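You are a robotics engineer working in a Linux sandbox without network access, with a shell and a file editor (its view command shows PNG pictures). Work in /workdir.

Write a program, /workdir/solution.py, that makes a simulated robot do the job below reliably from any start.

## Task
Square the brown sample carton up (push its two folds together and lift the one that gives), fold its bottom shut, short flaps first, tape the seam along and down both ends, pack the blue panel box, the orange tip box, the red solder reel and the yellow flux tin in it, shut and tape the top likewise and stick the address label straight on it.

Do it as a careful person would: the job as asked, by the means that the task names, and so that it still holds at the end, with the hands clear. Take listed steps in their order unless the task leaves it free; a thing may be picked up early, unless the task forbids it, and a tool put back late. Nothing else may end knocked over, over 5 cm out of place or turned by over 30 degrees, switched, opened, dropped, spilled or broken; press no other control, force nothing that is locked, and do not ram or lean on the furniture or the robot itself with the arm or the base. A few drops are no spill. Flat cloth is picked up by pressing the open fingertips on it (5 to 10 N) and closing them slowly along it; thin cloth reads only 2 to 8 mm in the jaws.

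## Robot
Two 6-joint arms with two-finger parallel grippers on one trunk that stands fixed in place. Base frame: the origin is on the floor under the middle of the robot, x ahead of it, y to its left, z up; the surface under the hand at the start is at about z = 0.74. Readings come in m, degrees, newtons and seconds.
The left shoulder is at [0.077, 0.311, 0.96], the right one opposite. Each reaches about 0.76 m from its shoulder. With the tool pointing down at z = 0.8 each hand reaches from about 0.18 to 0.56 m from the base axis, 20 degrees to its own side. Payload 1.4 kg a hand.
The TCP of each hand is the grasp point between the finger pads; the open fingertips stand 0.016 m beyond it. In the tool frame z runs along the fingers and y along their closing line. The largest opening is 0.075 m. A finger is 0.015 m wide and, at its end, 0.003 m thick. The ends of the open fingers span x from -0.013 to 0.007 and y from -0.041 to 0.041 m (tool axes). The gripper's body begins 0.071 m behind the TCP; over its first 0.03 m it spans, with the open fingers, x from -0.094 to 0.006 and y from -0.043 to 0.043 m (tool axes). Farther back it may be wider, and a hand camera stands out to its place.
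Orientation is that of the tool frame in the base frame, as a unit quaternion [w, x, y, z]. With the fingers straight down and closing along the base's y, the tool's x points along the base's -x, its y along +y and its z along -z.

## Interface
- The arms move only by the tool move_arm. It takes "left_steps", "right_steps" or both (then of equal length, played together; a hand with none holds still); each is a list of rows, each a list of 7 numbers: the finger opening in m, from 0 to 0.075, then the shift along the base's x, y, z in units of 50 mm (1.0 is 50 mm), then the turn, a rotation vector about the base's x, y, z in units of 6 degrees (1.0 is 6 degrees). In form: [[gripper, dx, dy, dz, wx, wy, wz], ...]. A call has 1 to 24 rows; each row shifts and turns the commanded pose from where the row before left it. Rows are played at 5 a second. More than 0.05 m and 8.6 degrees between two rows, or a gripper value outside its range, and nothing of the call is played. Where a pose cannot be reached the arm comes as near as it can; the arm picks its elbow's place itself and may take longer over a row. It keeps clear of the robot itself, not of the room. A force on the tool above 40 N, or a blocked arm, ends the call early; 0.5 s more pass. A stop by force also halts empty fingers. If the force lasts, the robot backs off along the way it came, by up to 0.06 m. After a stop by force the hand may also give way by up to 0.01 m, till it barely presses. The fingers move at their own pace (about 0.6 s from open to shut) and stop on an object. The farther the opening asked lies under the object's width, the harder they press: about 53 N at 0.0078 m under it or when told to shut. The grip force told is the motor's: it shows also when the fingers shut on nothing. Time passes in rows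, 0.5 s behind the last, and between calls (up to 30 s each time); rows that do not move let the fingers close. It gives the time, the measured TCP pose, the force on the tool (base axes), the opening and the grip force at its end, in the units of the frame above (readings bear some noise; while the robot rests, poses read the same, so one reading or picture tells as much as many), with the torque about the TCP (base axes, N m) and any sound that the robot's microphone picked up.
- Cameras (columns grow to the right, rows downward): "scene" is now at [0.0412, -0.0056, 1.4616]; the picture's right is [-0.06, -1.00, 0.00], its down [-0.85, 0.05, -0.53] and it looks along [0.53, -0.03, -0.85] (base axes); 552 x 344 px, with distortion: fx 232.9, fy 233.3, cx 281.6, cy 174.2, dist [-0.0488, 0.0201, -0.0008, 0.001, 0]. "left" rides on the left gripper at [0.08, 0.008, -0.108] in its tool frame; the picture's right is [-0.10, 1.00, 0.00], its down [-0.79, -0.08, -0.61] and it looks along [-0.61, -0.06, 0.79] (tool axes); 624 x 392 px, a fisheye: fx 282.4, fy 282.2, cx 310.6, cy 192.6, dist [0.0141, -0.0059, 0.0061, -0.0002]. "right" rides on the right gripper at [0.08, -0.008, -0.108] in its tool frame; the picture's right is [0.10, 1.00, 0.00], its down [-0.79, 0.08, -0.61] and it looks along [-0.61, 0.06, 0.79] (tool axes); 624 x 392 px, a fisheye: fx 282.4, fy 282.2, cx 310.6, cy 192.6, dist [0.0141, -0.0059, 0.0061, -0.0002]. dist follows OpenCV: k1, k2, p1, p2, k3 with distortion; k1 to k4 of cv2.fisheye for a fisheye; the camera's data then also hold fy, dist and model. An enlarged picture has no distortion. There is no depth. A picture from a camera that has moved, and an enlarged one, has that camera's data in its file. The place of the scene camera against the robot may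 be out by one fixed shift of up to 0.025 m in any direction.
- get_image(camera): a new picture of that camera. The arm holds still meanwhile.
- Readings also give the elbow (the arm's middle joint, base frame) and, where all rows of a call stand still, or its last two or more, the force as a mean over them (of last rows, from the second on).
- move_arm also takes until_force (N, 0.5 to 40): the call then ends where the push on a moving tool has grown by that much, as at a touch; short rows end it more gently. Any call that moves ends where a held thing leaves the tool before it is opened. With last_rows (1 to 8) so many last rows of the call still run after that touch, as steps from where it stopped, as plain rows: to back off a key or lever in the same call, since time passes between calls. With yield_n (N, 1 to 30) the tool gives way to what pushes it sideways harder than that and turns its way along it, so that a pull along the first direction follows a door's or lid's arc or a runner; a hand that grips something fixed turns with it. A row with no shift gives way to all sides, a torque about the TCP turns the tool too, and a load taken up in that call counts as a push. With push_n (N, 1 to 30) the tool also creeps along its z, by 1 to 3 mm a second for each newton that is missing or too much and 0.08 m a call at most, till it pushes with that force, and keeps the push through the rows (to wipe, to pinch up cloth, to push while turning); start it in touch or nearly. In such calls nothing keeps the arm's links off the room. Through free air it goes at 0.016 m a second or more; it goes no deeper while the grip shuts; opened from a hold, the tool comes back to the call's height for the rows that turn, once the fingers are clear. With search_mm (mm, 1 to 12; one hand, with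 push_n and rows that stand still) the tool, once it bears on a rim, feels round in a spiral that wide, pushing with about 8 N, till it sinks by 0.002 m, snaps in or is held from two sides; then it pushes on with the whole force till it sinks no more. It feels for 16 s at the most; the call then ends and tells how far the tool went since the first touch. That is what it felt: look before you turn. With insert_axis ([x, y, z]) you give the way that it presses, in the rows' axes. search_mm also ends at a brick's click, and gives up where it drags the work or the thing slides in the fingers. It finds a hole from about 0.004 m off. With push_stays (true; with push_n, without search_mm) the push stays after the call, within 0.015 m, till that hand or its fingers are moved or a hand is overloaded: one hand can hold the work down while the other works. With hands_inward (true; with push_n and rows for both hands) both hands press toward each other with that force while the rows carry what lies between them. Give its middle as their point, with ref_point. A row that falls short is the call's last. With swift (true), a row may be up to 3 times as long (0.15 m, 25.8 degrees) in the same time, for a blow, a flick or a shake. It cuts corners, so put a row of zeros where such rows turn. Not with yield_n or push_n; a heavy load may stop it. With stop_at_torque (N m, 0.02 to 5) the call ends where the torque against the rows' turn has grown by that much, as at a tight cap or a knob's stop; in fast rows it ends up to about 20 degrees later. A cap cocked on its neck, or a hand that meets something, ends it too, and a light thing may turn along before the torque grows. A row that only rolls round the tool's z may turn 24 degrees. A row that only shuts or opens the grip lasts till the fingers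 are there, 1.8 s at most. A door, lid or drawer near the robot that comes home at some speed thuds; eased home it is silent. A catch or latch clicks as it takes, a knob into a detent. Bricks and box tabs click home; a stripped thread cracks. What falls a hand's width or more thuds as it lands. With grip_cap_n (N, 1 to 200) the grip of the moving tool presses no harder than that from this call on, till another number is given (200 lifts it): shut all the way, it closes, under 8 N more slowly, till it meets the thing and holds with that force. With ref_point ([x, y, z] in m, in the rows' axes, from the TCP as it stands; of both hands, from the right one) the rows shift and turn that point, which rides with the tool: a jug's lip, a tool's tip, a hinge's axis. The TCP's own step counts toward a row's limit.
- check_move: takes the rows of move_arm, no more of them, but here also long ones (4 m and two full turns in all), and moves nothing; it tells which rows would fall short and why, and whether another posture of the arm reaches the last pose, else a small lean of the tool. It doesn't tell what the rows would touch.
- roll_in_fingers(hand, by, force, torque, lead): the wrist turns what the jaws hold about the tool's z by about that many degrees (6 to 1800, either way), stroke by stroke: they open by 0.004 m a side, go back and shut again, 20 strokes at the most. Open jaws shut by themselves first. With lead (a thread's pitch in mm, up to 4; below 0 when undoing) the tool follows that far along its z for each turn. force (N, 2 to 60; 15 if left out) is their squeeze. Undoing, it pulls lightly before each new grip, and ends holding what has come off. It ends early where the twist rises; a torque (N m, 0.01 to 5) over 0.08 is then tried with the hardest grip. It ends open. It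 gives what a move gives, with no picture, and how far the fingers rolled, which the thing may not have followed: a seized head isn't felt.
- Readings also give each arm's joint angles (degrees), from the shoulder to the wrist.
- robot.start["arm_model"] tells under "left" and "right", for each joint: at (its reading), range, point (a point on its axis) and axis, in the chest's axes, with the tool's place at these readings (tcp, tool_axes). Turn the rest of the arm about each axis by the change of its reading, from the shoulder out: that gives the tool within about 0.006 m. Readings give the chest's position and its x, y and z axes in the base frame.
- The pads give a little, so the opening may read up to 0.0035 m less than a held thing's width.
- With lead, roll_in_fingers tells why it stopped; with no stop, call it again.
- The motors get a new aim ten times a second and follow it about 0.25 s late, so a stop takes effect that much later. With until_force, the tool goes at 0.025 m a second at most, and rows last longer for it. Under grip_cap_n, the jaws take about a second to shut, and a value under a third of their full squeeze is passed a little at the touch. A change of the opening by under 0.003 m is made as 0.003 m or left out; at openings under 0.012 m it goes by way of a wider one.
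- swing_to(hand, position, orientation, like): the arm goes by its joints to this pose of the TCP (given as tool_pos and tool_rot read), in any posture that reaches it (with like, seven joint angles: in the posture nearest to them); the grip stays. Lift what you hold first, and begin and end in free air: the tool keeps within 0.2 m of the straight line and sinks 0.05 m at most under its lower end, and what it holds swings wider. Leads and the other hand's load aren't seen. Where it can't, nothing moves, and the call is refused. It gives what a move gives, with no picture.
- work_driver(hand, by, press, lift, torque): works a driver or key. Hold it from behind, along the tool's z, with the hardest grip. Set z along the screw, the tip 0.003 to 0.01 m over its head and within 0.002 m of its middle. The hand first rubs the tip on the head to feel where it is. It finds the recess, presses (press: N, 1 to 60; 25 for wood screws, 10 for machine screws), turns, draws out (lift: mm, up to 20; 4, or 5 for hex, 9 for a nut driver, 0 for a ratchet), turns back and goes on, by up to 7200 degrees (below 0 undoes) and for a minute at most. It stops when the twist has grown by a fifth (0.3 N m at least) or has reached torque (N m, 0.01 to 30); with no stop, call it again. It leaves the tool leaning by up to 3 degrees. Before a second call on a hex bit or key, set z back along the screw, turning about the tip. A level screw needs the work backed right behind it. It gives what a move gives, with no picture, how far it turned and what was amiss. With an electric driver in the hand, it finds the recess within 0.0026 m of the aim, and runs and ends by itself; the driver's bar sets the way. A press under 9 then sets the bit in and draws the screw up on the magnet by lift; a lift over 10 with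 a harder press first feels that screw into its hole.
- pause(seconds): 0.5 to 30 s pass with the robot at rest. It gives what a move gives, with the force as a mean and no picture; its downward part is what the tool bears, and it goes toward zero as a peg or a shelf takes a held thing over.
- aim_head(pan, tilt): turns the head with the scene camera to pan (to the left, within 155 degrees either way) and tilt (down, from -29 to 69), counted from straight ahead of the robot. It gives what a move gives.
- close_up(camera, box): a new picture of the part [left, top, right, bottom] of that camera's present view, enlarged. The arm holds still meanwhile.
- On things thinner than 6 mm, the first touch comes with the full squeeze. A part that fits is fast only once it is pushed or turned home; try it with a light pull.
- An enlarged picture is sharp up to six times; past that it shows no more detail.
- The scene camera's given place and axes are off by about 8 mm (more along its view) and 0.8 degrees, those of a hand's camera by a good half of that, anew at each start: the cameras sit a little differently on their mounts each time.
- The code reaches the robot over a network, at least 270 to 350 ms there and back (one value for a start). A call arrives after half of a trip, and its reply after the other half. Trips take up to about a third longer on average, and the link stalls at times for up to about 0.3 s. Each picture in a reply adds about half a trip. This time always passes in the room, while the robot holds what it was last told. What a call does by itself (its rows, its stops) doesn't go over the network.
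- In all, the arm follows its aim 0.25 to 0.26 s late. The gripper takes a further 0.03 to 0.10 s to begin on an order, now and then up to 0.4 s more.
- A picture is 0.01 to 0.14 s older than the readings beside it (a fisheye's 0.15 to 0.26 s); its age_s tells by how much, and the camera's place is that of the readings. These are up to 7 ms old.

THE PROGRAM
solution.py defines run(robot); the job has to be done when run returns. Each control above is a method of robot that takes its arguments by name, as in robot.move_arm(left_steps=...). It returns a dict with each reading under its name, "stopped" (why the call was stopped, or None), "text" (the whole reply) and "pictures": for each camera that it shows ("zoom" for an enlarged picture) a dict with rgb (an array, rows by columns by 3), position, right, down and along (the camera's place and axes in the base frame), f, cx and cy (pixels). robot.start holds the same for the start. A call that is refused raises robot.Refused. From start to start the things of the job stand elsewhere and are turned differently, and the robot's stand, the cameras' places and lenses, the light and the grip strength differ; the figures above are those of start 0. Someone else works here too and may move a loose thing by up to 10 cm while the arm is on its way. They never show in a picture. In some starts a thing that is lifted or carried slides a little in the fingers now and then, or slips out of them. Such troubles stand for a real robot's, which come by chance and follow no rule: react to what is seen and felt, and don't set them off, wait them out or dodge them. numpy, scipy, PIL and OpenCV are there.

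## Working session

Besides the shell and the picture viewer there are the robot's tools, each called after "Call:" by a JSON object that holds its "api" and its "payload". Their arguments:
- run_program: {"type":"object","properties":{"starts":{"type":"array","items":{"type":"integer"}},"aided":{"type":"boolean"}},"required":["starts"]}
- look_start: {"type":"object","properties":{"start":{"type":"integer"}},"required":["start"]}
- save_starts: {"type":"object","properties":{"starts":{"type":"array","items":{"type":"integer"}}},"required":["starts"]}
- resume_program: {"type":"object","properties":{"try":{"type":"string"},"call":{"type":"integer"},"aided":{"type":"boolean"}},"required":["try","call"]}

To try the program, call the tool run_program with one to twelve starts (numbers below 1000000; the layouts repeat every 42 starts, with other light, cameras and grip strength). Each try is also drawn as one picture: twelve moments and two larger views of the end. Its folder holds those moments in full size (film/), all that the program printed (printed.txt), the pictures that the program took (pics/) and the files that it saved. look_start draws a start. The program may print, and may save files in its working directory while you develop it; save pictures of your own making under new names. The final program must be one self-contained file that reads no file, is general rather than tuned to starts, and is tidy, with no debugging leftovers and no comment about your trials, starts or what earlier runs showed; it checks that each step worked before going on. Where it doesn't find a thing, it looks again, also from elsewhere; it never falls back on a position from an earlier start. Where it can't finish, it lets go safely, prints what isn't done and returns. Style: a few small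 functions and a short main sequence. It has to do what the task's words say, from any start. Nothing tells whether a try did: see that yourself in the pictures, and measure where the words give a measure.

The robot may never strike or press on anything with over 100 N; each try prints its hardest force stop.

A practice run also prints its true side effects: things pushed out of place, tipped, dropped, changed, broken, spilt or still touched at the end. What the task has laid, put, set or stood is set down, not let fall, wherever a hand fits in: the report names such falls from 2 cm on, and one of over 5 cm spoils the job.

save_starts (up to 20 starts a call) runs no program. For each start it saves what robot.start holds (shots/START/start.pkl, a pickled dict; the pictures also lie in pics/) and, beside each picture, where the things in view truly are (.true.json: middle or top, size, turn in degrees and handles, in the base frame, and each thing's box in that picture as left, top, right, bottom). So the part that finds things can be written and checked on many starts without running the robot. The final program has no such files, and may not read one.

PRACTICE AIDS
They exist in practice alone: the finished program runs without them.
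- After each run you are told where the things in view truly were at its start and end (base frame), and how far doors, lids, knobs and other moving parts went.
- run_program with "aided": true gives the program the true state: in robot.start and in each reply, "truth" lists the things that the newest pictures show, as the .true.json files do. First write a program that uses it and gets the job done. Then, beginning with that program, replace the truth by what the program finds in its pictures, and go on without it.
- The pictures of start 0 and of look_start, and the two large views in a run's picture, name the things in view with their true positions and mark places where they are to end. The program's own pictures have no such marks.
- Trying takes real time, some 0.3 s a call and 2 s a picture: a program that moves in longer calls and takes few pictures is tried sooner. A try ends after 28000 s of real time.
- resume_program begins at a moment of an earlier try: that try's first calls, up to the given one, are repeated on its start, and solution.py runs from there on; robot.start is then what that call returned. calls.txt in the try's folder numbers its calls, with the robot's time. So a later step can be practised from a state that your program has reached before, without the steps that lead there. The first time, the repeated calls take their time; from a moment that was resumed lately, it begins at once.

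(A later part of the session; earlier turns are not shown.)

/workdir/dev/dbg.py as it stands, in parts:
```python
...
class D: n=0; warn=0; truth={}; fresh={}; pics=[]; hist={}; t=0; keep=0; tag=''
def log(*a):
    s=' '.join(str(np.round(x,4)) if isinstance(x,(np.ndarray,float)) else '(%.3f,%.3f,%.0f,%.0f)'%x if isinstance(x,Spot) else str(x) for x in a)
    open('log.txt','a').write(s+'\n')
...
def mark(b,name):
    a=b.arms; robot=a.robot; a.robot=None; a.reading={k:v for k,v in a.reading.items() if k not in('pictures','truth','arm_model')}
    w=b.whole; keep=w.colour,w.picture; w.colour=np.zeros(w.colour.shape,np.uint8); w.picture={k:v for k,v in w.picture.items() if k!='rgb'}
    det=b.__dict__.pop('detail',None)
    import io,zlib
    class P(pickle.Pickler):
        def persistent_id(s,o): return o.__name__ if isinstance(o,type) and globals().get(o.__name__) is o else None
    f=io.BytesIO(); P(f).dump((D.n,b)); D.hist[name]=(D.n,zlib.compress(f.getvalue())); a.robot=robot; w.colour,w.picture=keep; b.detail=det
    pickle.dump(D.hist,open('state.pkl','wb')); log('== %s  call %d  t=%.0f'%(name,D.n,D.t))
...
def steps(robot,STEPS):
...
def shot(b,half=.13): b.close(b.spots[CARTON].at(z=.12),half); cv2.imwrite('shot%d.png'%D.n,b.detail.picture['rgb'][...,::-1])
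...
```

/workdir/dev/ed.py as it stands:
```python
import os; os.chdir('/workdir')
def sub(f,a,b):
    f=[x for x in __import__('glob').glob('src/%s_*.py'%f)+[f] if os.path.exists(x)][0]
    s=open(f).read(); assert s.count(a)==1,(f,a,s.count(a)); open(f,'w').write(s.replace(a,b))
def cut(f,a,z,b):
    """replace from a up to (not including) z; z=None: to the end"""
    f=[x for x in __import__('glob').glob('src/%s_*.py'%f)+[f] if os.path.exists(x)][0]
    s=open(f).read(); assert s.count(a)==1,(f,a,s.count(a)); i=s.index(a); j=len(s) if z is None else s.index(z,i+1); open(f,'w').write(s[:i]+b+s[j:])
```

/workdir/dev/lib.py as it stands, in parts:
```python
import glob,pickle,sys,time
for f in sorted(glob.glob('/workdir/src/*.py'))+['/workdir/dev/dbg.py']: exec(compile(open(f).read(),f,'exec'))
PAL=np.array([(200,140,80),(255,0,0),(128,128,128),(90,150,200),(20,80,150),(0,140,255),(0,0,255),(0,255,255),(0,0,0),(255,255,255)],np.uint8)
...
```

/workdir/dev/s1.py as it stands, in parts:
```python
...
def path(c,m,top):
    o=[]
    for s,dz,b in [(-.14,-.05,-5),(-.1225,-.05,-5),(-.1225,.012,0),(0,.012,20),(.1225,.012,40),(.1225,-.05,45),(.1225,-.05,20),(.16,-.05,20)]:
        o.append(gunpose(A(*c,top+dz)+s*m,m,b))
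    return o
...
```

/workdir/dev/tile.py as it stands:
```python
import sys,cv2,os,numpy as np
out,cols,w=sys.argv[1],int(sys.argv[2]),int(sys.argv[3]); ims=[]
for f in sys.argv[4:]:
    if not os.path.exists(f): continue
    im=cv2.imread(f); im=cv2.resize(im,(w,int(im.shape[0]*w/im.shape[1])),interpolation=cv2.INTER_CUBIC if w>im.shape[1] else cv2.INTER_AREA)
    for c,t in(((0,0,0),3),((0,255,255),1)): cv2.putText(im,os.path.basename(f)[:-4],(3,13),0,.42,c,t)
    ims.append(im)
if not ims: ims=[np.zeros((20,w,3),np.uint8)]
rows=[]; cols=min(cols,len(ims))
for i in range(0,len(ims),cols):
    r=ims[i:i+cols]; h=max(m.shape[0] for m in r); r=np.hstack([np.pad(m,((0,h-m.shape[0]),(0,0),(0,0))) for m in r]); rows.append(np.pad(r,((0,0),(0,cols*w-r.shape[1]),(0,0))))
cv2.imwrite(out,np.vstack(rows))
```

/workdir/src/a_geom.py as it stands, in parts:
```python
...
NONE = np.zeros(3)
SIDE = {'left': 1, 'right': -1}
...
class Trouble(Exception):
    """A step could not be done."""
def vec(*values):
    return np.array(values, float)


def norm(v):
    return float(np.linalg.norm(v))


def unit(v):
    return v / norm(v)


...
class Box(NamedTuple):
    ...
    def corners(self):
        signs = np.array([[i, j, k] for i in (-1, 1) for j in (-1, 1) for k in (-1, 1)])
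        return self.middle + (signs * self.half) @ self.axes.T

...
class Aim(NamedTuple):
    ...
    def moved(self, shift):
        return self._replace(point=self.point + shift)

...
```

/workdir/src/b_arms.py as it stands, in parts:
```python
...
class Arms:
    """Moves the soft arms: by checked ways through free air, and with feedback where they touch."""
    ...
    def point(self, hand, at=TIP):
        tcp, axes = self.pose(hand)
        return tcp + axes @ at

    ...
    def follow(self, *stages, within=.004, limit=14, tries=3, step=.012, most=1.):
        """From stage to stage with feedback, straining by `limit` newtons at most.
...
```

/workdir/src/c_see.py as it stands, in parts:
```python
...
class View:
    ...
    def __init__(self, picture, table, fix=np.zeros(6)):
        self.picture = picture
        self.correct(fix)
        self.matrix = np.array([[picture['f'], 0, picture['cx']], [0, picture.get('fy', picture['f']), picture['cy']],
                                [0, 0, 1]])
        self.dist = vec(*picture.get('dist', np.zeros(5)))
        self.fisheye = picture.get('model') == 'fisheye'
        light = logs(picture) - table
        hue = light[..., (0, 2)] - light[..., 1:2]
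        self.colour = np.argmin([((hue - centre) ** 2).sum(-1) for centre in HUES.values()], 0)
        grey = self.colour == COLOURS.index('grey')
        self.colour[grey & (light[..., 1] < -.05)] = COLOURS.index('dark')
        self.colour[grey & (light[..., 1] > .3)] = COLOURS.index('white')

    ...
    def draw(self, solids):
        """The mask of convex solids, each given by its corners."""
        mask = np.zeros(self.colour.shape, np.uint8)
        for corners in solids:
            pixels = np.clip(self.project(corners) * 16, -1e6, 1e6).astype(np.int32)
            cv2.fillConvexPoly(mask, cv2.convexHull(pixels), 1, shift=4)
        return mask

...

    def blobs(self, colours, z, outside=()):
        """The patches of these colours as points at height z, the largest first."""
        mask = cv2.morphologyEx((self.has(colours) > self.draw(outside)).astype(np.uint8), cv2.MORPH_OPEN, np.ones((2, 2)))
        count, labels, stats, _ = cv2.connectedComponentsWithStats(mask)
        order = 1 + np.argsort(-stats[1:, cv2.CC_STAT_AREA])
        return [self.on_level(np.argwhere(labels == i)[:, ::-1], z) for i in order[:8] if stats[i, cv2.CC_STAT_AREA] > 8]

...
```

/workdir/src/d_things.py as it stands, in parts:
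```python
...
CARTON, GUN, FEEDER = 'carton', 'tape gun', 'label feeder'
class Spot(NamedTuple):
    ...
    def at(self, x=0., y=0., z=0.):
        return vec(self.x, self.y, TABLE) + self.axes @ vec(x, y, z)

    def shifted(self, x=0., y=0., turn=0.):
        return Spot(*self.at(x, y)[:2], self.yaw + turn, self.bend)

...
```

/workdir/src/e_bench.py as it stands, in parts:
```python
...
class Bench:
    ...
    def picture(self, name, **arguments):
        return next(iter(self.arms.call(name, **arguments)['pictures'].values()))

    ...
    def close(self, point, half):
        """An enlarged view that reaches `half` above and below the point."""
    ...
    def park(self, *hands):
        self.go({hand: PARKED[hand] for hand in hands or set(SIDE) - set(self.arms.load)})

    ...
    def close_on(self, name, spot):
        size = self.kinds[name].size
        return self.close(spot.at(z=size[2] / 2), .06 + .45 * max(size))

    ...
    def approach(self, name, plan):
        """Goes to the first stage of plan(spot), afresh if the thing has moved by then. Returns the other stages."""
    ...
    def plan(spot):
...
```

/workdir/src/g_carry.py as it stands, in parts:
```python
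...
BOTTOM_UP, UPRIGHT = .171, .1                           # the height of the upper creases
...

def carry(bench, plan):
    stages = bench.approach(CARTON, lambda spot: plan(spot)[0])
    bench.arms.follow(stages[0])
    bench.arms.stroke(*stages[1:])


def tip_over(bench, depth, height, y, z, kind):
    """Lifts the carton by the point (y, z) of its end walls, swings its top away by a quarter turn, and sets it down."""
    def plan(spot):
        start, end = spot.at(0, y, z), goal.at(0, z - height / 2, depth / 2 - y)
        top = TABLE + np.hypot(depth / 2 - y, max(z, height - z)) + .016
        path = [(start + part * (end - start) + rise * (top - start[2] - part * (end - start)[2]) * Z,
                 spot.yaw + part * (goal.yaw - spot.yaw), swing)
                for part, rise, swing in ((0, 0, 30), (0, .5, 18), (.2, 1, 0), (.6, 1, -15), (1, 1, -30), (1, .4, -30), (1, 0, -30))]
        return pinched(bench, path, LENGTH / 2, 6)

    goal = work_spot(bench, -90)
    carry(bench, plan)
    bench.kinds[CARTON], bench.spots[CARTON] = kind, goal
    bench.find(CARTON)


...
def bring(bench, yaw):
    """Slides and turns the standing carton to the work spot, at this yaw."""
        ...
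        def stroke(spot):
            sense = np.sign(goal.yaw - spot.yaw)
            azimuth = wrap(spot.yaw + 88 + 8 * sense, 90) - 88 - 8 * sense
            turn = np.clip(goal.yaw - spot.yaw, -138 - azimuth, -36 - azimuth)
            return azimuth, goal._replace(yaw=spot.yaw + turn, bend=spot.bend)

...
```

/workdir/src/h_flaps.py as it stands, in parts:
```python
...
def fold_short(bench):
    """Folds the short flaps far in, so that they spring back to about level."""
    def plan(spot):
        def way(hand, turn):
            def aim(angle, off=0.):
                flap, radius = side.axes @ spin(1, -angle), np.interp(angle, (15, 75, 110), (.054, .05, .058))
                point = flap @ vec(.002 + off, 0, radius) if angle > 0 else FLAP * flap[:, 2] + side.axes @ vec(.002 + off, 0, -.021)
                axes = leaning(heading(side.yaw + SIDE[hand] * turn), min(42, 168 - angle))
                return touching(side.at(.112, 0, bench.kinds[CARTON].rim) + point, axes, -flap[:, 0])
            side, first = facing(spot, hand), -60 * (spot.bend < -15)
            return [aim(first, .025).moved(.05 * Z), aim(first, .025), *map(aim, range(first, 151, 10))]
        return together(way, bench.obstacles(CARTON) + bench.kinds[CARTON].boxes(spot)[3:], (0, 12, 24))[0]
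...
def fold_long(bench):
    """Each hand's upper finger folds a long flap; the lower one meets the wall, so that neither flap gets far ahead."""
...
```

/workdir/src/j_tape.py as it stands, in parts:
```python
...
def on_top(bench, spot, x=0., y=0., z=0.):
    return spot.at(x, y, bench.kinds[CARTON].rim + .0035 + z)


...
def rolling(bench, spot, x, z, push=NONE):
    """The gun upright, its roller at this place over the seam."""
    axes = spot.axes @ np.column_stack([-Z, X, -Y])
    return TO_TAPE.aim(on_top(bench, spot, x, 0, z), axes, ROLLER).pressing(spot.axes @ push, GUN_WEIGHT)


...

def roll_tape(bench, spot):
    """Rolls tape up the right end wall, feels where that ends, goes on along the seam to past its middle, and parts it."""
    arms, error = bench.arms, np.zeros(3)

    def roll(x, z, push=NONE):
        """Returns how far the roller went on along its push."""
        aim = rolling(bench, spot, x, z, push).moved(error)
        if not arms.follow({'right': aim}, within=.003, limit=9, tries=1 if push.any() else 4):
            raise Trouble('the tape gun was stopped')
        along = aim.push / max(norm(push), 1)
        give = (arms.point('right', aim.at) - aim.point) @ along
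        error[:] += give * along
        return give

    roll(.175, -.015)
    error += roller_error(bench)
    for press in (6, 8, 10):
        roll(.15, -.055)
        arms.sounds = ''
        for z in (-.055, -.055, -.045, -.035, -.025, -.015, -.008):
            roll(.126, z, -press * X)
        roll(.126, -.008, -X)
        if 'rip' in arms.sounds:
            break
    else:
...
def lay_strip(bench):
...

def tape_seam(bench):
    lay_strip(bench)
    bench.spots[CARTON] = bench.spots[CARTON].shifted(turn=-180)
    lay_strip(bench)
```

Call:
{"api": "resume_program", "payload": {"try": "087_start1", "call": 464, "aided": true}}

```text
start 1: the program ran to its end; ended at 1348 s after 233 calls; force stops 0; side effects: none; picture: runs/091_start1/film.png
truly, at the start (base frame, m): blue panel box middle [0.692, 0.183, 0.759], turned -10.0 degrees; brown sample carton inside top [0.463, 0.144, 0.818], turned -92.0 degrees; orange tip box middle [0.599, -0.431, 0.752], turned -138.0 degrees; red solder reel middle [0.619, 0.311, 0.756], turned 157.0 degrees; yellow flux tin middle [0.443, -0.392, 0.755], turned 170.0 degrees; address label middle [0.448, 0.335, 0.815], turned -90.0 degrees; brown sample carton back bottom flap middle [0.414, -0.005, 0.751], turned to 0.0 degrees (shut 90.0, open 0.0); brown sample carton back wall middle [0.501, -0.007, 0.751], turned to 178.0 degrees (shut 90.0, open 0.0); brown sample carton front bottom flap middle [0.419, 0.145, 0.742], turned to 0.0 degrees (shut 90.0, open 0.0); brown sample carton left bottom flap middle [0.424, 0.18, 0.748], turned to 0.0 degrees (shut 90.0, open 0.0); label feeder middle [0.481, 0.335, 0.777], turned -90.0 degrees; brown sample carton back top flap middle [0.587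, -0.01, 0.751], turned to 0.0 degrees (shut 90.0, open 0.0); red tape gun middle [0.519, -0.256, 0.769], turned 10.0 degrees; brown sample carton left wall middle [0.506, 0.178, 0.748], turned to 2.0 degrees (shut 90.0, open 0.0); brown sample carton front top flap middle [0.592, 0.14, 0.742], turned to 0.0 degrees (shut 90.0, open 0.0)
truly, at the end (base frame, m): brown sample carton middle [0.356, -0.026, 0.79], turned 89.0 degrees; blue panel box middle [0.465, -0.03, 0.765], turned -90.0 degrees; brown sample carton inside top [0.433, -0.027, 0.748], turned 89.0 degrees; orange tip box middle [0.405, 0.003, 0.759], turned -84.0 degrees; red solder reel middle [0.404, -0.094, 0.763], turned 15.0 degrees; yellow flux tin middle [0.463, 0.039, 0.762], turned -108.0 degrees; address label middle [0.448, 0.335, 0.815], turned -90.0 degrees; brown sample carton right top flap middle [0.435, 0.05, 0.839], turned to 83.2 degrees (shut 90.0, open 0.0); brown sample carton left top flap middle [0.431, -0.098, 0.84], turned to 81.8 degrees (shut 90.0, open 0.0); brown sample carton right wall middle [0.434, 0.088, 0.79], turned to 87.5 degrees (shut 90.0, open 0.0); brown sample carton left wall middle [0.432, -0.136, 0.79], turned to 87.5 degrees (shut 90.0, open 0.0); brown sample carton back top flap middle [0.51, -0.021, 0.876], turned to -0.1 degrees (shut 90.0, open 0.0); brown sample carton front top flap middle [0.356, -0.026, 0.876], turned to 0.4 degrees (shut 90.0, open 0.0); brown sample carton right bottom flap middle [0.435, 0.05, 0.745], turned to 89.7 degrees (shut 90.0, open 0.0); brown sample carton left bottom flap middle [0.431, -0.097, 0.745], turned to 89.7 degrees (shut 90.0, open 0.0); brown sample carton back wall middle [0.51, -0.021, 0.79], turned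 to 92.5 degrees (shut 90.0, open 0.0)
truly, parts that move: brown sample carton back bottom flap turns from 90 (shut) to 0 (open) degrees: 0 at the start, 0 to 90 on the way, 90 at the end; brown sample carton back wall turns from 90 (shut) to 0 (open) degrees: 178 at the start, 92.5 to 178 on the way, 92.5 at the end; brown sample carton front bottom flap turns from 90 (shut) to 0 (open) degrees: 0 at the start, 0 to 90.1 on the way, 90 at the end; brown sample carton left bottom flap turns from 90 (shut) to 0 (open) degrees: 0 at the start, 0 to 89.8 on the way, 89.7 at the end; brown sample carton back top flap turns from 90 (shut) to 0 (open) degrees: 0 at the start, -0.2 to 0 on the way, -0.1 at the end; brown sample carton left wall turns from 90 (shut) to 0 (open) degrees: 2 at the start, 2 to 87.5 on the way, 87.5 at the end; brown sample carton front top flap turns from 90 (shut) to 0 (open) degrees: 0 at the start, 0 to 0.5 on the way, 0.4 at the end; brown sample carton left top flap turns from 90 (shut) to 0 (open) degrees: 1.5 at the start, -77.2 to 135.2 on the way, 81.8 at the end
```

```bash
cd /workdir; dev/lg 091 - 70; cd runs/091_start1; python3 ../../dev/tile.py ../../view/t.png 3 500 $(ls ov*.png | head -6) shot*.png
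```

```text
runs/091_start1
#470 t=943 find carton (0.430,-0.020,-88,4) m0.01 err 1,0,1 tilt 90 lbf=89 lw=87 rbf=94 rtf=2
#491 t=990 find carton (0.430,-0.025,-89,-44) m0.02 err 0,-1,0 tilt 90 ltf=-44 lw=87 rbf=94 rtf=-44
#494 t=999 find box (0.692,0.181,-9,0) m0.15 err 0,-2,1
 hand sees blue [7 1] 1 m0.03
#506 t=1025 find carton (0.430,-0.026,-89,-44) m0.01 err 0,-2,0 tilt 90 bbf=90 fbf=90 lbf=89 ltf=-44 lw=87 rtf=-44
 in carton blue True [5 30 25] yaw 4 tilt 3
#524 t=1057 find reel (0.618,0.308,-90,0) m0.14 err -1,-3,0
 hand sees red [1 8] 0 m0.10
#537 t=1082 find carton (0.430,-0.026,-89,-42) m0.01 err 0,-2,0 tilt 90 bbf=90 fbf=90 lbf=89 ltf=-44 lw=87 rtf=-44
 in carton red True [70 -28 23] yaw -76 tilt 0
#552 t=1110 find tin (0.446,-0.397,-90,0) m0.00 err 3,-5,0
 hand sees yellow [9 3] 0 m0.03
#563 t=1132 find carton (0.430,-0.026,-89,-43) m0.02 err 0,2,0 tilt 90 bbf=90 fbf=90 ltf=-44 rbf=94 rtf=-44
 in carton yellow True [-64 35 22] yaw -19 tilt 0
#580 t=1163 find box (0.604,-0.436,-137,0) m0.00 err 5,-5,1
 hand sees orange [1 3] -5 m0.01
#593 t=1189 find carton (0.433,-0.025,-90,-44) m0.02 err 0,-1,0 tilt 90 bbf=90 ltf=-44 lw=87 rbf=89 rtf=-44
 in carton orange True [-29 -28 19] yaw 6 tilt 3
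#609 t=1220 find carton (0.432,-0.025,-90,-44) m0.02 err -1,-1,1 tilt 90 lbf=89 ltf=-44 lw=87 rtf=-44
== pack call 610 t=1220
#613 t=1231 find carton (0.432,-0.025,-90,-44) m0.02 err -1,-1,1 tilt 90 lbf=89 ltf=-44 lw=87 rbf=89 rtf=-44
#646 t=1276 find carton (0.434,-0.025,-90,60) m0.01 err 1,-1,0 tilt 90 lbf=89 ltf=81 lw=87 rbf=89 rtf=82
#649 t=1280 find carton (0.434,-0.025,-90,64) m0.02 err 1,-1,0 tilt 90 lbf=89 ltf=81 lw=87 rbf=89 rtf=82
#672 t=1312 find carton (0.434,-0.025,-90,64) m0.01 err 1,-1,0 tilt 90 lbf=89 ltf=81 lw=87 rbf=89 rtf=83
#675 t=1317 find carton (0.434,-0.025,-89,64) m0.02 err 1,-1,1 tilt 90 lbf=89 ltf=81 lw=87 rbf=89 rtf=83
#697 t=1347 find carton (0.434,-0.025,-90,64) m0.01 err 1,-1,0 tilt 90 lbf=89 ltf=81 lw=87 rbf=89 rtf=83
 fold(bench, -90, plan)
<run_path>.Trouble: the flaps do not fold
real 353 sim 1347 calls 697
```

View /workdir/view/t.png

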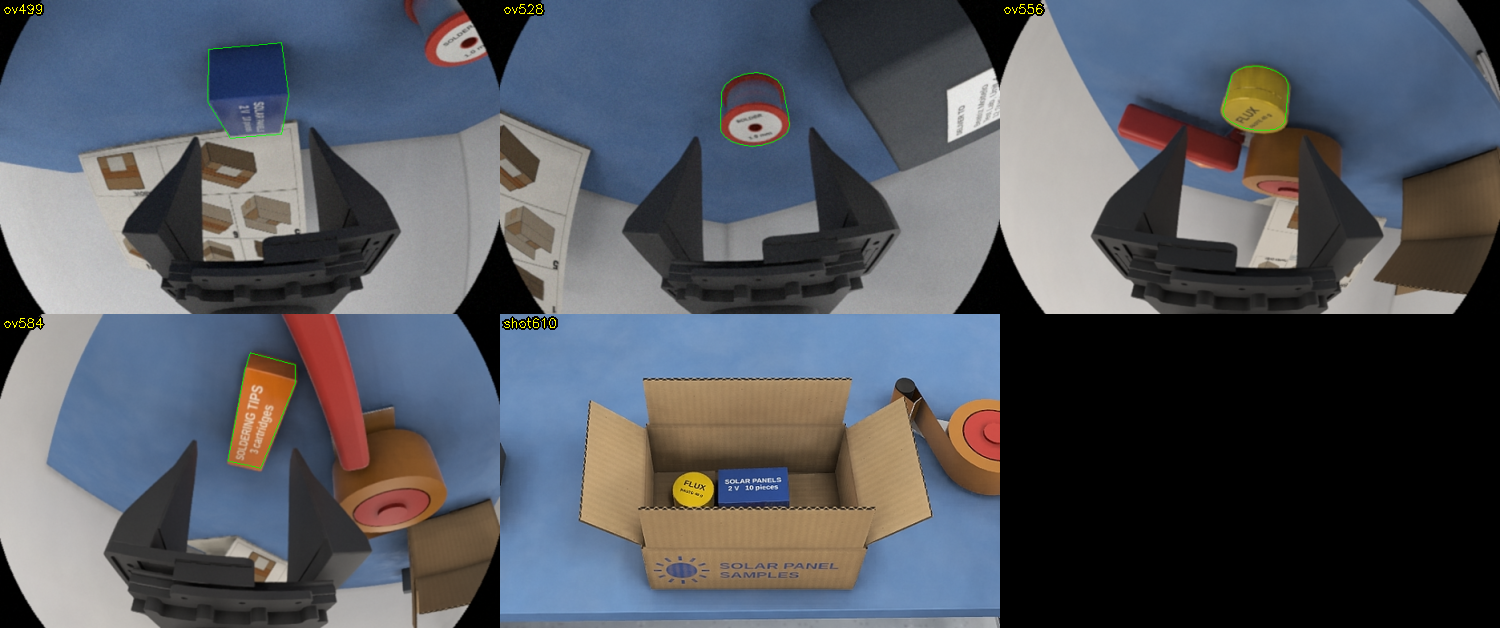

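```bash
cd /workdir; python3 - <<'E'
exec(open('/workdir/dev/ed.py').read())
sub('h',"range(first, 151, 10))]","range(first, last + 1, 10))]")
sub('h',"    fold(bench, -90, plan)\n    bench.kinds[CARTON] = bench.kinds[CARTON]._replace(pair='long')","    last = 150 if bench.kinds[CARTON].rim == BOTTOM_UP else 140     # at the top they meet the packed items\n    fold(bench, -90, plan)\n    bench.kinds[CARTON] = bench.kinds[CARTON]._replace(pair='long')")
E
cat > dev/x4.py <<'E'
_w=Arms.wait
def w(a,s):
    for _ in range(5 if s==20 and D.tag=='short2' else 1): _w(a,s)
Arms.wait=w
_fl=fold
def fold(b,yaw,plan):
    if yaw==0: bring(b,0); D.verbose=2
    try: _fl(b,yaw,plan)
    finally: D.verbose=0
def run(robot):
    D.keep=0
    steps(robot,[('pack',0),('short2',lambda b:(fold_short(b),shot(b,.16))),('long2',lambda b:(fold_long(b),shot(b,.16)))])
E
dev/res "091_start1:pack" dev/x4.py
```

```text
runs/091_start1 pack call 610
17:11:34
```

Call:
{"api": "resume_program", "payload": {"try": "091_start1", "call": 610, "aided": true}}

```text
start 1: the program ran to its end; ended at 1503 s after 91 calls; force stops 0; side effects: none; picture: runs/092_start1/film.png
truly, at the start (base frame, m): blue panel box middle [0.692, 0.183, 0.759], turned -10.0 degrees; brown sample carton inside top [0.463, 0.144, 0.818], turned -92.0 degrees; orange tip box middle [0.599, -0.431, 0.752], turned -138.0 degrees; red solder reel middle [0.619, 0.311, 0.756], turned 157.0 degrees; yellow flux tin middle [0.443, -0.392, 0.755], turned 170.0 degrees; address label middle [0.448, 0.335, 0.815], turned -90.0 degrees; brown sample carton back bottom flap middle [0.414, -0.005, 0.751], turned to 0.0 degrees (shut 90.0, open 0.0); brown sample carton back wall middle [0.501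, -0.007, 0.751], turned to 178.0 degrees (shut 90.0, open 0.0); brown sample carton front bottom flap middle [0.419, 0.145, 0.742], turned to 0.0 degrees (shut 90.0, open 0.0); brown sample carton left bottom flap middle [0.424, 0.18, 0.748], turned to 0.0 degrees (shut 90.0, open 0.0); label feeder middle [0.481, 0.335, 0.777], turned -90.0 degrees; brown sample carton back top flap middle [0.587, -0.01, 0.751], turned to 0.0 degrees (shut 90.0, open 0.0); red tape gun middle [0.519, -0.256, 0.769], turned 10.0 degrees; brown sample carton left wall middle [0.506, 0.178, 0.748], turned to 2.0 degrees (shut 90.0, open 0.0); brown sample carton front top flap middle [0.592, 0.14, 0.742], turned to 0.0 degrees (shut 90.0, open 0.0)
truly, at the end (base frame, m): brown sample carton middle [0.424, -0.097, 0.79], turned 170.0 degrees; blue panel box middle [0.446, 0.009, 0.765], turned -10.0 degrees; brown sample carton inside top [0.437, -0.021, 0.748], turned 170.0 degrees; orange tip box middle [0.403, -0.044, 0.759], turned -4.0 degrees; red solder reel middle [0.499, -0.061, 0.763], turned 94.0 degrees; address label middle [0.448, 0.335, 0.815], turned -90.0 degrees; brown sample carton front top flap middle [0.424, -0.096, 0.876], turned to 0.8 degrees (shut 90.0, open 0.0); brown sample carton back top flap middle [0.445, 0.056, 0.876], turned to -0.1 degrees (shut 90.0, open 0.0); brown sample carton back wall middle [0.445, 0.055, 0.79], turned to 92.5 degrees (shut 90.0, open 0.0); brown sample carton right top flap middle [0.362, -0.006, 0.839], turned to 82.8 degrees (shut 90.0, open 0.0); brown sample carton left top flap middle [0.507, -0.035, 0.84], turned to 81.7 degrees (shut 90.0, open 0.0); brown sample carton front bottom flap middle [0.43, -0.059,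 0.742], turned to 89.9 degrees (shut 90.0, open 0.0); brown sample carton back bottom flap middle [0.438, 0.018, 0.742], turned to 89.9 degrees (shut 90.0, open 0.0); brown sample carton right wall middle [0.324, -0.001, 0.79], turned to 87.5 degrees (shut 90.0, open 0.0); brown sample carton left wall middle [0.544, -0.04, 0.79], turned to 87.5 degrees (shut 90.0, open 0.0); brown sample carton left bottom flap middle [0.506, -0.035, 0.746], turned to 89.7 degrees (shut 90.0, open 0.0)
truly, parts that move: brown sample carton back bottom flap turns from 90 (shut) to 0 (open) degrees: 0 at the start, 0 to 90 on the way, 89.9 at the end; brown sample carton back wall turns from 90 (shut) to 0 (open) degrees: 178 at the start, 92.5 to 178 on the way, 92.5 at the end; brown sample carton front bottom flap turns from 90 (shut) to 0 (open) degrees: 0 at the start, 0 to 90.1 on the way, 89.9 at the end; brown sample carton left bottom flap turns from 90 (shut) to 0 (open) degrees: 0 at the start, 0 to 89.8 on the way, 89.7 at the end; brown sample carton back top flap turns from 90 (shut) to 0 (open) degrees: 0 at the start, -0.2 to 0 on the way, -0.1 at the end; brown sample carton left wall turns from 90 (shut) to 0 (open) degrees: 2 at the start, 2 to 87.5 on the way, 87.5 at the end; brown sample carton front top flap turns from 90 (shut) to 0 (open) degrees: 0 at the start, 0 to 0.9 on the way, 0.8 at the end; brown sample carton left top flap turns from 90 (shut) to 0 (open) degrees: 1.5 at the start, -77.2 to 135.2 on the way, 81.7 at the end
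```

```bash
cd /workdir; dev/lg 092 - 70 | sed -E 's/ (lbf|rbf|bbf|fbf|lw)=[0-9]+//g; s/ w6[0-9]//g'
```

```text
runs/092_start1
#613 t=1231 find carton (0.432,-0.025,-90,-44) m0.02 err -1,-1,1 tilt 90 ltf=-44 rtf=-44
#645 t=1372 find carton (0.436,-0.025,-90,4) m0.02 err 3,-2,0 tilt 90 ltf=81 rtf=83
== short2 call 646 t=1372
#649 t=1384 find carton (0.436,-0.025,-90,4) m0.02 err 3,-2,0 tilt 90 ltf=81 rtf=83
#655 t=1401 find carton (0.426,-0.028,-38,0) m0.01 err 0,-1,1 tilt 90 ltf=81 rtf=82
#658 t=1413 find carton (0.425,-0.027,-39,0) m0.01 err -3,3,1 tilt 90 ltf=81 rtf=82
#662 t=1425 find carton (0.431,-0.022,-18,0) m0.01 err -3,0,0 tilt 90 ltf=81 rtf=82
#665 t=1431 find carton (0.431,-0.022,-18,0) m0.01 err -6,1,1 tilt 90 ltf=81 rtf=82
#670 t=1442 find carton (0.434,-0.020,-15,1) m0.02 err -3,1,0 tilt 90 ltf=81 rtf=82
#673 t=1446 find carton (0.434,-0.020,-15,1) m0.02 err -5,2,0 tilt 90 ltf=81 rtf=82
#678 t=1457 find carton (0.435,-0.022,-14,1) m0.02 err -2,0,0 tilt 90 ltf=81 rtf=82
#681 t=1462 find carton (0.435,-0.022,-14,1) m0.02 err -5,2,0 tilt 90 ltf=81 rtf=82
#686 t=1473 find carton (0.435,-0.022,-14,2) m0.02 err -2,1,0 tilt 90 ltf=81 rtf=82
#689 t=1478 find carton (0.435,-0.022,-14,2) m0.02 err -5,2,0 tilt 90 ltf=81 rtf=82
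#694 t=1489 find carton (0.432,-0.020,-11,2) m0.02 err -3,1,0 tilt 90 ltf=81 rtf=82
#697 t=1493 find carton (0.432,-0.020,-11,2) m0.02 err -6,2,0 tilt 90 ltf=81 rtf=82
#701 t=1502 find carton (0.432,-0.020,-10,2) m0.02 err -2,0,0 tilt 90 ltf=81 rtf=82
g=name; D.b=b; f(b); mark(b,name)
 fold(bench, 0, plan)
 if yaw==0: bring(b,0); D.verbose=2
<run_path>.Trouble: the carton does not come to its place
real 290 sim 1502 calls 701
```

```bash
cd /workdir; python3 - <<'E'
exec(open('/workdir/dev/ed.py').read())
cut('g',"def carry(bench, plan):","def tip_over",'''def carry(bench, plan):
    arms = bench.arms
    near, *path, off, above = bench.approach(CARTON, lambda spot: plan(spot)[0])
    arms.follow(near)
    if arms.stroke(*path):
        arms.follow(path[-1], limit=5, tries=4)         # the soft arms trail behind a heavy carton
        arms.lead = {hand: np.zeros(6) for hand in SIDE}
        arms.stroke(off, above)


''')
E
cat > dev/x4.py <<'E'
_fl=fold
def fold(b,yaw,plan):
    if yaw==0: D.verbose=1; bring(b,0); mark(b,'at0'); D.verbose=2
    try: _fl(b,yaw,plan)
    finally: D.verbose=0
def run(robot):
    D.keep=0
    steps(robot,[('short2',0),('long2',lambda b:(fold_long(b),shot(b,.16)))])
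E
dev/res "092_start1:short2" dev/x4.py
```

```text
runs/092_start1 short2 call 646
17:21:03
```

Call:
{"api": "resume_program", "payload": {"try": "092_start1", "call": 646, "aided": true}}

```text
start 1: the program ran to its end; ended at 1530 s after 91 calls; force stops 0; side effects: none; picture: runs/093_start1/film.png
truly, at the start (base frame, m): blue panel box middle [0.692, 0.183, 0.759], turned -10.0 degrees; brown sample carton inside top [0.463, 0.144, 0.818], turned -92.0 degrees; orange tip box middle [0.599, -0.431, 0.752], turned -138.0 degrees; red solder reel middle [0.619, 0.311, 0.756], turned 157.0 degrees; yellow flux tin middle [0.443, -0.392, 0.755], turned 170.0 degrees; address label middle [0.448, 0.335, 0.815], turned -90.0 degrees; brown sample carton back bottom flap middle [0.414, -0.005, 0.751], turned to 0.0 degrees (shut 90.0, open 0.0); brown sample carton back wall middle [0.501, -0.007, 0.751], turned to 178.0 degrees (shut 90.0, open 0.0); brown sample carton front bottom flap middle [0.419, 0.145, 0.742], turned to 0.0 degrees (shut 90.0, open 0.0); brown sample carton left bottom flap middle [0.424, 0.18, 0.748], turned to 0.0 degrees (shut 90.0, open 0.0); label feeder middle [0.481, 0.335, 0.777], turned -90.0 degrees; brown sample carton back top flap middle [0.587, -0.01, 0.751], turned to 0.0 degrees (shut 90.0, open 0.0); red tape gun middle [0.519, -0.256, 0.769], turned 10.0 degrees; brown sample carton left wall middle [0.506, 0.178, 0.748], turned to 2.0 degrees (shut 90.0, open 0.0); brown sample carton front top flap middle [0.592, 0.14, 0.742], turned to 0.0 degrees (shut 90.0, open 0.0)
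truly, at the end (base frame, m): brown sample carton middle [0.428, -0.094, 0.79], turned 177.0 degrees; blue panel box middle [0.439, 0.016, 0.764], turned -2.0 degrees; brown sample carton inside top [0.432, -0.017, 0.748], turned 177.0 degrees; orange tip box middle [0.403, -0.048, 0.758], turned 3.0 degrees; red solder reel middle [0.5, -0.048, 0.763], turned 100.0 degrees; address label middle [0.448, 0.335, 0.815], turned -90.0 degrees; brown sample carton back top flap middle [0.433, 0.029, 0.861], turned to 53.1 degrees (shut 90.0, open 0.0); brown sample carton front top flap middle [0.43, -0.064, 0.861], turned to 53.1 degrees (shut 90.0, open 0.0); brown sample carton back wall middle [0.434, 0.059, 0.79], turned to 90.3 degrees (shut 90.0, open 0.0); brown sample carton left top flap middle [0.505, -0.021, 0.836], turned to 87.4 degrees (shut 90.0, open 0.0); brown sample carton right top flap middle [0.358, -0.014, 0.836], turned to 87.4 degrees (shut 90.0, open 0.0); brown sample carton back bottom flap middle [0.433, 0.021, 0.742], turned to 90.0 degrees (shut 90.0, open 0.0); brown sample carton front bottom flap middle [0.43, -0.056, 0.742], turned to 90.0 degrees (shut 90.0, open 0.0); brown sample carton left wall middle [0.543, -0.022, 0.79], turned to 89.7 degrees (shut 90.0, open 0.0); brown sample carton right wall middle [0.32, -0.012, 0.79], turned to 89.7 degrees (shut 90.0, open 0.0); brown sample carton left bottom flap middle [0.505, -0.021, 0.745], turned to 89.7 degrees (shut 90.0, open 0.0)
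truly, parts that move: brown sample carton back bottom flap turns from 90 (shut) to 0 (open) degrees: 0 at the start, 0 to 90 on the way, 90 at the end; brown sample carton back wall turns from 90 (shut) to 0 (open) degrees: 178 at the start, 90.3 to 178 on the way, 90.3 at the end; brown sample carton front bottom flap turns from 90 (shut) to 0 (open) degrees: 0 at the start, 0 to 90 on the way, 90 at the end; brown sample carton left bottom flap turns from 90 (shut) to 0 (open) degrees: 0 at the start, 0 to 89.7 on the way, 89.7 at the end; brown sample carton back top flap turns from 90 (shut) to 0 (open) degrees: 0 at the start, -0.1 to 90.3 on the way, 53.1 at the end; brown sample carton left wall turns from 90 (shut) to 0 (open) degrees: 2 at the start, 2 to 89.7 on the way, 89.7 at the end; brown sample carton front top flap turns from 90 (shut) to 0 (open) degrees: 0 at the start, 0 to 90.3 on the way, 53.1 at the end; brown sample carton left top flap turns from 90 (shut) to 0 (open) degrees: -44.8 at the start, -44.8 to 135.2 on the way, 87.4 at the end
```

```bash
cd /workdir; dev/lg 093 - 70 | sed -E 's/ (lbf|rbf|bbf|fbf|lw)=[0-9]+//g; s/ w[0-9]+//g'
```

```text
runs/093_start1
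#649 t=1383 find carton (0.436,-0.025,-90,4) m0.02 err 3,-2,0 tilt 90 ltf=81 rtf=83
#650 L [3 0 6] [1 0 0] R [1 -1 6] [-2 0 1]
#651 L [0 0 0] [0 0 1] R [0 0 0] [1 0 1]
#653 L [9 0 2] [-2 3 -1] R [-5 0 -8] [-4 -4 1]
#654 L [9 0 2] [-2 3 0] R [-5 0 -8] [2 -4 0]
#655 L [6 0 2] [-6 5 -1] R [-4 2 -5] [6 -4 -1]
#656 L [4 -3 1] [-2 4 2] R [-4 3 -1] [3 -3 0]
#657 L [3 -2 4] [2 -1 -2] R [1 -2 6] [-5 0 -1]
#658 t=1404 find carton (0.421,-0.030,-38,0) m0.01 err -1,-1,1 tilt 90 ltf=81 rtf=83
#661 t=1416 find carton (0.420,-0.030,-38,0) m0.01 err -2,-1,1 tilt 90 ltf=81 rtf=83
#662 L [2 1 0] [0 -1 0] R [-2 -3 4] [-2 -1 0]
#663 L [1 0 0] [-4 2 0] R [0 0 2] [-1 0 0]
#665 L [12 -4 9] [7 4 -2] R [-16 7 0] [-5 -4 2]
#666 L [12 -4 9] [2 4 0] R [-16 7 0] [-4 -5 1]
#667 L [4 -4 6] [0 5 0] R [-3 5 1] [2 -5 0]
#668 L [3 -4 6] [1 4 1] R [-3 5 1] [-6 -4 1]
#669 L [-5 -1 -3] [1 5 2] R [2 6 1] [4 -4 -2]
#670 L [1 1 -1] [1 0 0] R [-1 -1 2] [0 0 -1]
#671 t=1434 find carton (0.434,-0.018,-9,2) m0.02 err -6,2,0 tilt 90 ltf=81 rtf=82
#674 t=1439 find carton (0.435,-0.018,-9,2) m0.02 err -2,1,0 tilt 90 ltf=81 rtf=82
#675 L [3 1 7] [-2 0 1] R [1 -1 9] [-3 -1 1]
#676 L [1 0 1] [0 1 1] R [1 -1 3] [-1 0 2]
#677 L [8 -4 1] [4 3 -1] R [-7 7 1] [-2 -4 0]
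#678 L [8 -4 1] [3 4 -1] R [-7 7 1] [-2 -5 0]
#679 L [3 -5 1] [4 4 0] R [-5 5 1] [-2 -5 1]
#680 L [0 -5 0] [-2 6 0] R [-4 6 1] [-6 -5 2]
#681 L [-3 -4 1] [0 4 0] R [-2 6 2] [3 -4 0]
#682 L [1 1 -1] [0 -1 -1] R [-1 -2 3] [2 0 -1]
#683 t=1454 find carton (0.432,-0.019,-3,2) m0.02 err -6,1,0 tilt 90 ltf=81 rtf=82
== at0 call 683 t=1454
#686 t=1461 find carton (0.432,-0.019,-4,2) m0.02 err -3,1,0 tilt 90 ltf=81 rtf=82
#688 L [3 0 5] [-1 0 1] R [0 -3 8] [1 0 0] [433 -97] 177.0 90 ltf=81 rtf=82
#690 L [1 1 1] [1 1 0] R [1 -1 1] [0 0 1] [433 -97] 177.0 90 ltf=81 rtf=82
#692 L [0 0 -2] [2 1 -1] R [-2 -1 -3] [2 -2 0] [433 -95] 176.0 90 ltf=81 rtf=82
#694 L [1 5 -1] [1 1 0] R [1 -6 -3] [0 -4 0] [433 -95] 176.0 90 ltf=81 rtf=82
#696 L [2 4 -2] [3 4 -1] R [1 -4 -3] [-1 -5 -1] [434 -94] 177.0 90 btf=3 ftf=2 ltf=81 rtf=82
#698 L [2 6 -1] [2 5 1] R [0 -5 -1] [0 -7 0] [434 -92] 177.0 90 btf=8 ftf=7 ltf=81 rtf=83
#700 L [2 4 -1] [1 7 1] R [1 -3 -1] [0 -8 0] [434 -92] 177.0 90 btf=11 ftf=9 ltf=82 rtf=83
#702 L [4 4 1] [1 8 2] R [0 -5 0] [-2 -10 1] [434 -91] 177.0 90 btf=17 ftf=14 ltf=82 rtf=83
#704 L [2 2 4] [4 9 2] R [2 -2 5] [-1 -11 4] [435 -89] 178.0 90 btf=27 ftf=21 ltf=83 rtf=84
#706 L [1 -2 3] [0 9 1] R [3 7 11] [-1 -7 2] [434 -89] 178.0 90 btf=38 ftf=37 ltf=86 rtf=86
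#708 L [1 -2 3] [0 8 4] R [3 8 10] [3 -5 3] [434 -89] 178.0 90 btf=38 ftf=38 ltf=86 rtf=86
#710 L [1 -2 3] [2 6 3] R [3 7 9] [0 -3 4] [434 -89] 178.0 90 btf=38 ftf=38 ltf=86 rtf=86
#712 L [0 -3 3] [1 6 4] R [2 6 7] [1 -2 6] [432 -90] 178.0 90 btf=37 ftf=39 ltf=86 rtf=86
#714 L [-2 -5 10] [4 5 4] R [-1 4 11] [3 -1 7] [428 -94] 177.0 90 btf=38 ftf=44 ltf=86 rtf=86
#716 L [-2 -4 8] [-4 5 5] R [-1 3 6] [2 -2 7] [428 -94] 177.0 90 btf=39 ftf=47 ltf=87 rtf=86
#718 L [-2 -4 6] [0 3 7] R [-2 2 3] [3 -1 6] [428 -94] 177.0 90 btf=40 ftf=49 ltf=87 rtf=86
#720 L [-2 -4 3] [1 3 5] R [-2 2 1] [-1 0 7] [428 -94] 177.0 90 btf=42 ftf=50 ltf=87 rtf=86
#722 L [-2 -4 6] [-5 3 8] R [-2 3 3] [-1 0 8] [428 -94] 177.0 90 btf=46 ftf=57 ltf=87 rtf=87
#724 L [-2 -4 3] [3 1 6] R [-1 2 0] [-1 0 7] [428 -94] 177.0 90 btf=49 ftf=61 ltf=88 rtf=87
#726 L [-2 -4 4] [-2 1 7] R [-1 2 1] [0 2 8] [428 -94] 177.0 90 btf=57 ftf=70 ltf=88 rtf=88
#728 L [-1 -2 4] [-1 0 8] R [-1 3 -1] [-3 2 8] [428 -94] 177.0 90 btf=66 ftf=84 ltf=89 rtf=89
#730 L [-1 -3 4] [-3 0 8] R [0 2 2] [-2 2 8] [428 -94] 177.0 90 btf=76 ftf=90 ltf=90 rtf=90
#732 L [0 -2 -3] [5 -1 8] R [0 1 2] [2 3 8] [428 -94] 177.0 90 btf=86 ftf=90 ltf=90 rtf=90
#735 L [2 0 -1] [4 -1 -1] R [-3 -3 4] [4 -1 0] [428 -94] 177.0 90 btf=53 ftf=53 ltf=87 rtf=87
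#736 t=1528 find carton (0.428,-0.018,-2,54) m0.01 err -3,-1,0 tilt 90 btf=53 ftf=53 ltf=87 rtf=87
== long2 call 737 t=1528
real 168 sim 1528 calls 737
```

```bash
cd /workdir; python3 - <<'E'
exec(open('/workdir/dev/ed.py').read())
cut('j',"def roll_tape","    roll(.175",'''def roll_tape(bench, spot):
    """Rolls tape up the right end wall and along the seam to past its middle, and parts it."""
    arms, error = bench.arms, np.zeros(3)

    def roll(x, z, push=NONE):
        aim = rolling(bench, spot, x, z, push).moved(error)
        if not arms.follow({'right': aim}, within=.003, limit=9, tries=1 if push.any() else 4):
            raise Trouble('the tape gun was stopped')
        if push.any():                                  # where the roller comes to rest, there is the card
            error[:] += unit(aim.push) * ((arms.point('right', aim.at) - aim.point) @ unit(aim.push))

''')
sub('j',"for press in (6, 8, 10):","for press in (6, 8, 9):")
cut('j',"def tape_seam",None,'''def taped(bench):
    """Whether the seam differs in hue from the card beside it, all along its +x half."""
    spot = bench.spots[CARTON]
    view = bench.close_on(CARTON, spot)
    for x in np.linspace(0, .1, 6):
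        card, *tape = (view.hue_at([on_top(bench, spot, x, y) for y in places]) for places in ((-.05, .05), [-.011], [.011]))
        if min(norm(hue - card) for hue in tape) < .1:
            return False
    return spot.bend > 75


def tape_seam(bench):
    """Two strips, each from an end wall to past the middle."""
    for turn in (0, -180):
        bench.spots[CARTON] = bench.spots[CARTON].shifted(turn=turn)
        for _ in range(3):
            lay_strip(bench)
            if taped(bench):
                break
        else:
            raise Trouble('the seam is not taped')
''')
sub('c',"""        hue = light[..., (0, 2)] - light[..., 1:2]
        self.colour = np.argmin([((hue - centre)""","""        self.hue = light[..., (0, 2)] - light[..., 1:2]
        self.colour = np.argmin([((self.hue - centre)""")
sub('c',"    def blobs(self",'''    def hue_at(self, points):
        return cv2.mean(self.hue, self.draw([Box(point, np.full(3, .003)).corners() for point in points]))[:2] * vec(1, 1)

    def blobs(self''')
sub('dev/dbg.py',"keep=w.colour,w.picture;","keep=w.colour,w.picture; w.hue=None;")
E
cat >> dev/dbg.py <<'E'
_taped=taped
def taped(b):
    r=_taped(b); sp=b.spots[CARTON]; v=b.detail
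    log('   taped',r,[int(100*min(norm(v.hue_at([on_top(b,sp,x,y)])-v.hue_at([on_top(b,sp,x,s) for s in(-.05,.05)])) for y in(-.011,.011))) for x in np.linspace(-.1,.1,11)]); return r
E
cat > dev/x4.py <<'E'
def look(b):
    b.park(); sp=b.spots[FEEDER]; b.close(sp.at(z=.06),.09); cv2.imwrite('feeder.png',b.detail.picture['rgb'][...,::-1])
    b.close(vec(.9,.005,.87),.15); cv2.imwrite('leaf.png',b.detail.picture['rgb'][...,::-1])
def run(robot):
    D.keep=0
    steps(robot,[('long2',0),('tape2',lambda b:(tape_seam(b),shot(b,.13))),('look',look)])
E
dev/res "093_start1:long2" dev/x4.py; sed -n '/^class Box/,/^def beads/p' src/a_geom.py
```

```text
runs/093_start1 long2 call 737
17:29:11
class Box(NamedTuple):
    middle: np.ndarray
    half: np.ndarray
    axes: np.ndarray = np.eye(3)

    def corners(self):
        signs = np.array([[i, j, k] for i in (-1, 1) for j in (-1, 1) for k in (-1, 1)])
        return self.middle + (signs * self.half) @ self.axes.T

    def gap(self, balls):
        """Distance from the box of each ball (x, y, z, radius); below 0 where they overlap."""
        out = np.abs((balls[..., :3] - self.middle) @ self.axes) - self.half
        return np.linalg.norm(np.maximum(out, 0), axis=-1) + np.minimum(out.max(-1), 0) - balls[..., 3]


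def beads(a, b, radius, count):
```

Call:
{"api": "resume_program", "payload": {"try": "093_start1", "call": 737, "aided": true}}

```text
start 1: the program ran to its end; ended at 1661 s after 75 calls; force stops 0; side effects: so carton back top is still touched; so carton front top is still touched; so gun is still touched; picture: runs/094_start1/film.png
truly, at the start (base frame, m): blue panel box middle [0.692, 0.183, 0.759], turned -10.0 degrees; brown sample carton inside top [0.463, 0.144, 0.818], turned -92.0 degrees; orange tip box middle [0.599, -0.431, 0.752], turned -138.0 degrees; red solder reel middle [0.619, 0.311, 0.756], turned 157.0 degrees; yellow flux tin middle [0.443, -0.392, 0.755], turned 170.0 degrees; address label middle [0.448, 0.335, 0.815], turned -90.0 degrees; brown sample carton back bottom flap middle [0.414, -0.005, 0.751], turned to 0.0 degrees (shut 90.0, open 0.0); brown sample carton back wall middle [0.501, -0.007, 0.751], turned to 178.0 degrees (shut 90.0, open 0.0); brown sample carton front bottom flap middle [0.419, 0.145, 0.742], turned to 0.0 degrees (shut 90.0, open 0.0); brown sample carton left bottom flap middle [0.424, 0.18, 0.748], turned to 0.0 degrees (shut 90.0, open 0.0); label feeder middle [0.481, 0.335, 0.777], turned -90.0 degrees; brown sample carton back top flap middle [0.587, -0.01, 0.751], turned to 0.0 degrees (shut 90.0, open 0.0); red tape gun middle [0.519, -0.256, 0.769], turned 10.0 degrees; brown sample carton left wall middle [0.506, 0.178, 0.748], turned to 2.0 degrees (shut 90.0, open 0.0); brown sample carton front top flap middle [0.592, 0.14, 0.742], turned to 0.0 degrees (shut 90.0, open 0.0)
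truly, at the end (base frame, m): brown sample carton middle [0.349, -0.064, 0.79], turned 141.0 degrees; red solder reel middle [0.436, -0.068, 0.764], turned 64.0 degrees; address label middle [0.448, 0.335, 0.815], turned -90.0 degrees; brown sample carton right top flap middle [0.339, 0.042, 0.834], turned to 90.0 degrees (shut 90.0, open 0.0); brown sample carton right wall middle [0.31, 0.066, 0.79], turned to 89.6 degrees (shut 90.0, open 0.0); red tape gun middle [0.497, -0.074, 0.95], turned -55.0 degrees; brown sample carton front top flap middle [0.373, -0.034, 0.838], turned to 90.3 degrees (shut 90.0, open 0.0); brown sample carton back top flap middle [0.42, 0.027, 0.839], turned to 90.3 degrees (shut 90.0, open 0.0); brown sample carton back wall middle [0.445, 0.056, 0.791], turned to 90.4 degrees (shut 90.0, open 0.0); brown sample carton left top flap middle [0.454, -0.05, 0.835], turned to 90.0 degrees (shut 90.0, open 0.0); brown sample carton left wall middle [0.484, -0.074, 0.791], turned to 89.7 degrees (shut 90.0, open 0.0); label feeder middle [0.481, 0.335, 0.777], turned -90.0 degrees
truly, parts that move: brown sample carton back bottom flap turns from 90 (shut) to 0 (open) degrees: 0 at the start, 0 to 90 on the way, 90 at the end; brown sample carton back wall turns from 90 (shut) to 0 (open) degrees: 178 at the start, 90.3 to 178 on the way, 90.4 at the end; brown sample carton front bottom flap turns from 90 (shut) to 0 (open) degrees: 0 at the start, 0 to 90 on the way, 90 at the end; brown sample carton left bottom flap turns from 90 (shut) to 0 (open) degrees: 0 at the start, 0 to 89.7 on the way, 89.7 at the end; brown sample carton back top flap turns from 90 (shut) to 0 (open) degrees: 0 at the start, -0.1 to 90.3 on the way, 90.3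 at the end; brown sample carton left wall turns from 90 (shut) to 0 (open) degrees: 2 at the start, 2 to 89.7 on the way, 89.7 at the end; brown sample carton front top flap turns from 90 (shut) to 0 (open) degrees: 0 at the start, 0 to 90.3 on the way, 90.3 at the end; brown sample carton right top flap turns from 90 (shut) to 0 (open) degrees: 83.1 at the start, 82.8 to 90 on the way, 90 at the end
```

```bash
cd /workdir; dev/lg 094 - 70 | sed -E 's/ (lbf|rbf|bbf|fbf|lw)=[0-9]+//g; s/ w[0-9]+//g'; cd runs/094_start1; python3 ../../dev/tile.py ../../view/t.png 3 600 shot*.png feeder.png leaf.png
```

```text
runs/094_start1
#740 t=1537 find carton (0.428,-0.018,-2,53) m0.00 err -4,-1,0 tilt 90 btf=53 ftf=53 ltf=87 rtf=87
#749 t=1554 find carton (0.428,-0.024,-31,59) m0.02 err 1,-2,1 tilt 90 btf=53 ftf=52 ltf=87 rtf=87
#752 t=1558 find carton (0.428,-0.024,-31,59) m0.02 err 1,-2,0 tilt 90 btf=53 ftf=52 ltf=87 rtf=87
#762 t=1574 find carton (0.421,-0.016,-36,56) m0.01 err -1,0,0 tilt 90 btf=52 ftf=52 ltf=87 rtf=87
#765 t=1584 find gun (0.530,-0.357,82,0) m0.00 err 2,-4,0
#774 t=1603 find carton (0.423,-0.017,-36,59) m0.05 err 1,-1,0 tilt 90 btf=52 ftf=52 ltf=87 rtf=87
#776 t=1608 find carton (0.423,-0.016,-36,58) m0.05 err 1,-1,0 tilt 90 btf=52 ftf=52 ltf=87 rtf=87
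#787 t=1624 find carton (0.421,-0.014,-37,90) m0.02 err -1,1,0 tilt 90 btf=87 ftf=87 ltf=89 rtf=89
 roller [1 17] -6.25
 ! 796 move_arm ['heard: snap, rip']
 ! 812 move_arm ['right hand out of reach: row 1 (row 1: the arm would meet the other arm; short by 0.006 m and 0.0 degrees)']
 D.b=b; f(b); mark(b,name)
 lay_strip(bench)
 roll_tape(bench, bench.find(CARTON))
 roll(x, .0125, -6 * Z)
<run_path>.Trouble: the tape gun was stopped
real 157 sim 1661 calls 812
```

View /workdir/view/t.png

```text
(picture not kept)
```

```bash
cd /workdir/runs/094_start1; ls film | tr '\n' ' '; python3 ../../dev/tile.py ../../view/t.png 2 700 ov*.png $(ls film/*.png | tail -3); sed -n '/^79[0-9]/p' calls.txt | cut -c1-150 | head -3; grep -n -A1 "def g2" -r ../../dev/*.py | head -2
```

```text
00_1372s.png 01_1372s.png 02_1446s.png 03_1446s.png 04_1446s.png 05_1525s.png 06_1525s.png 07_1607s.png 08_1607s.png 09_1607s.png 10_1661s.png 11_1661s.png 790 1628.0 s move_arm
791 1628.5 s close_up
792 1630.8 s move_arm
```

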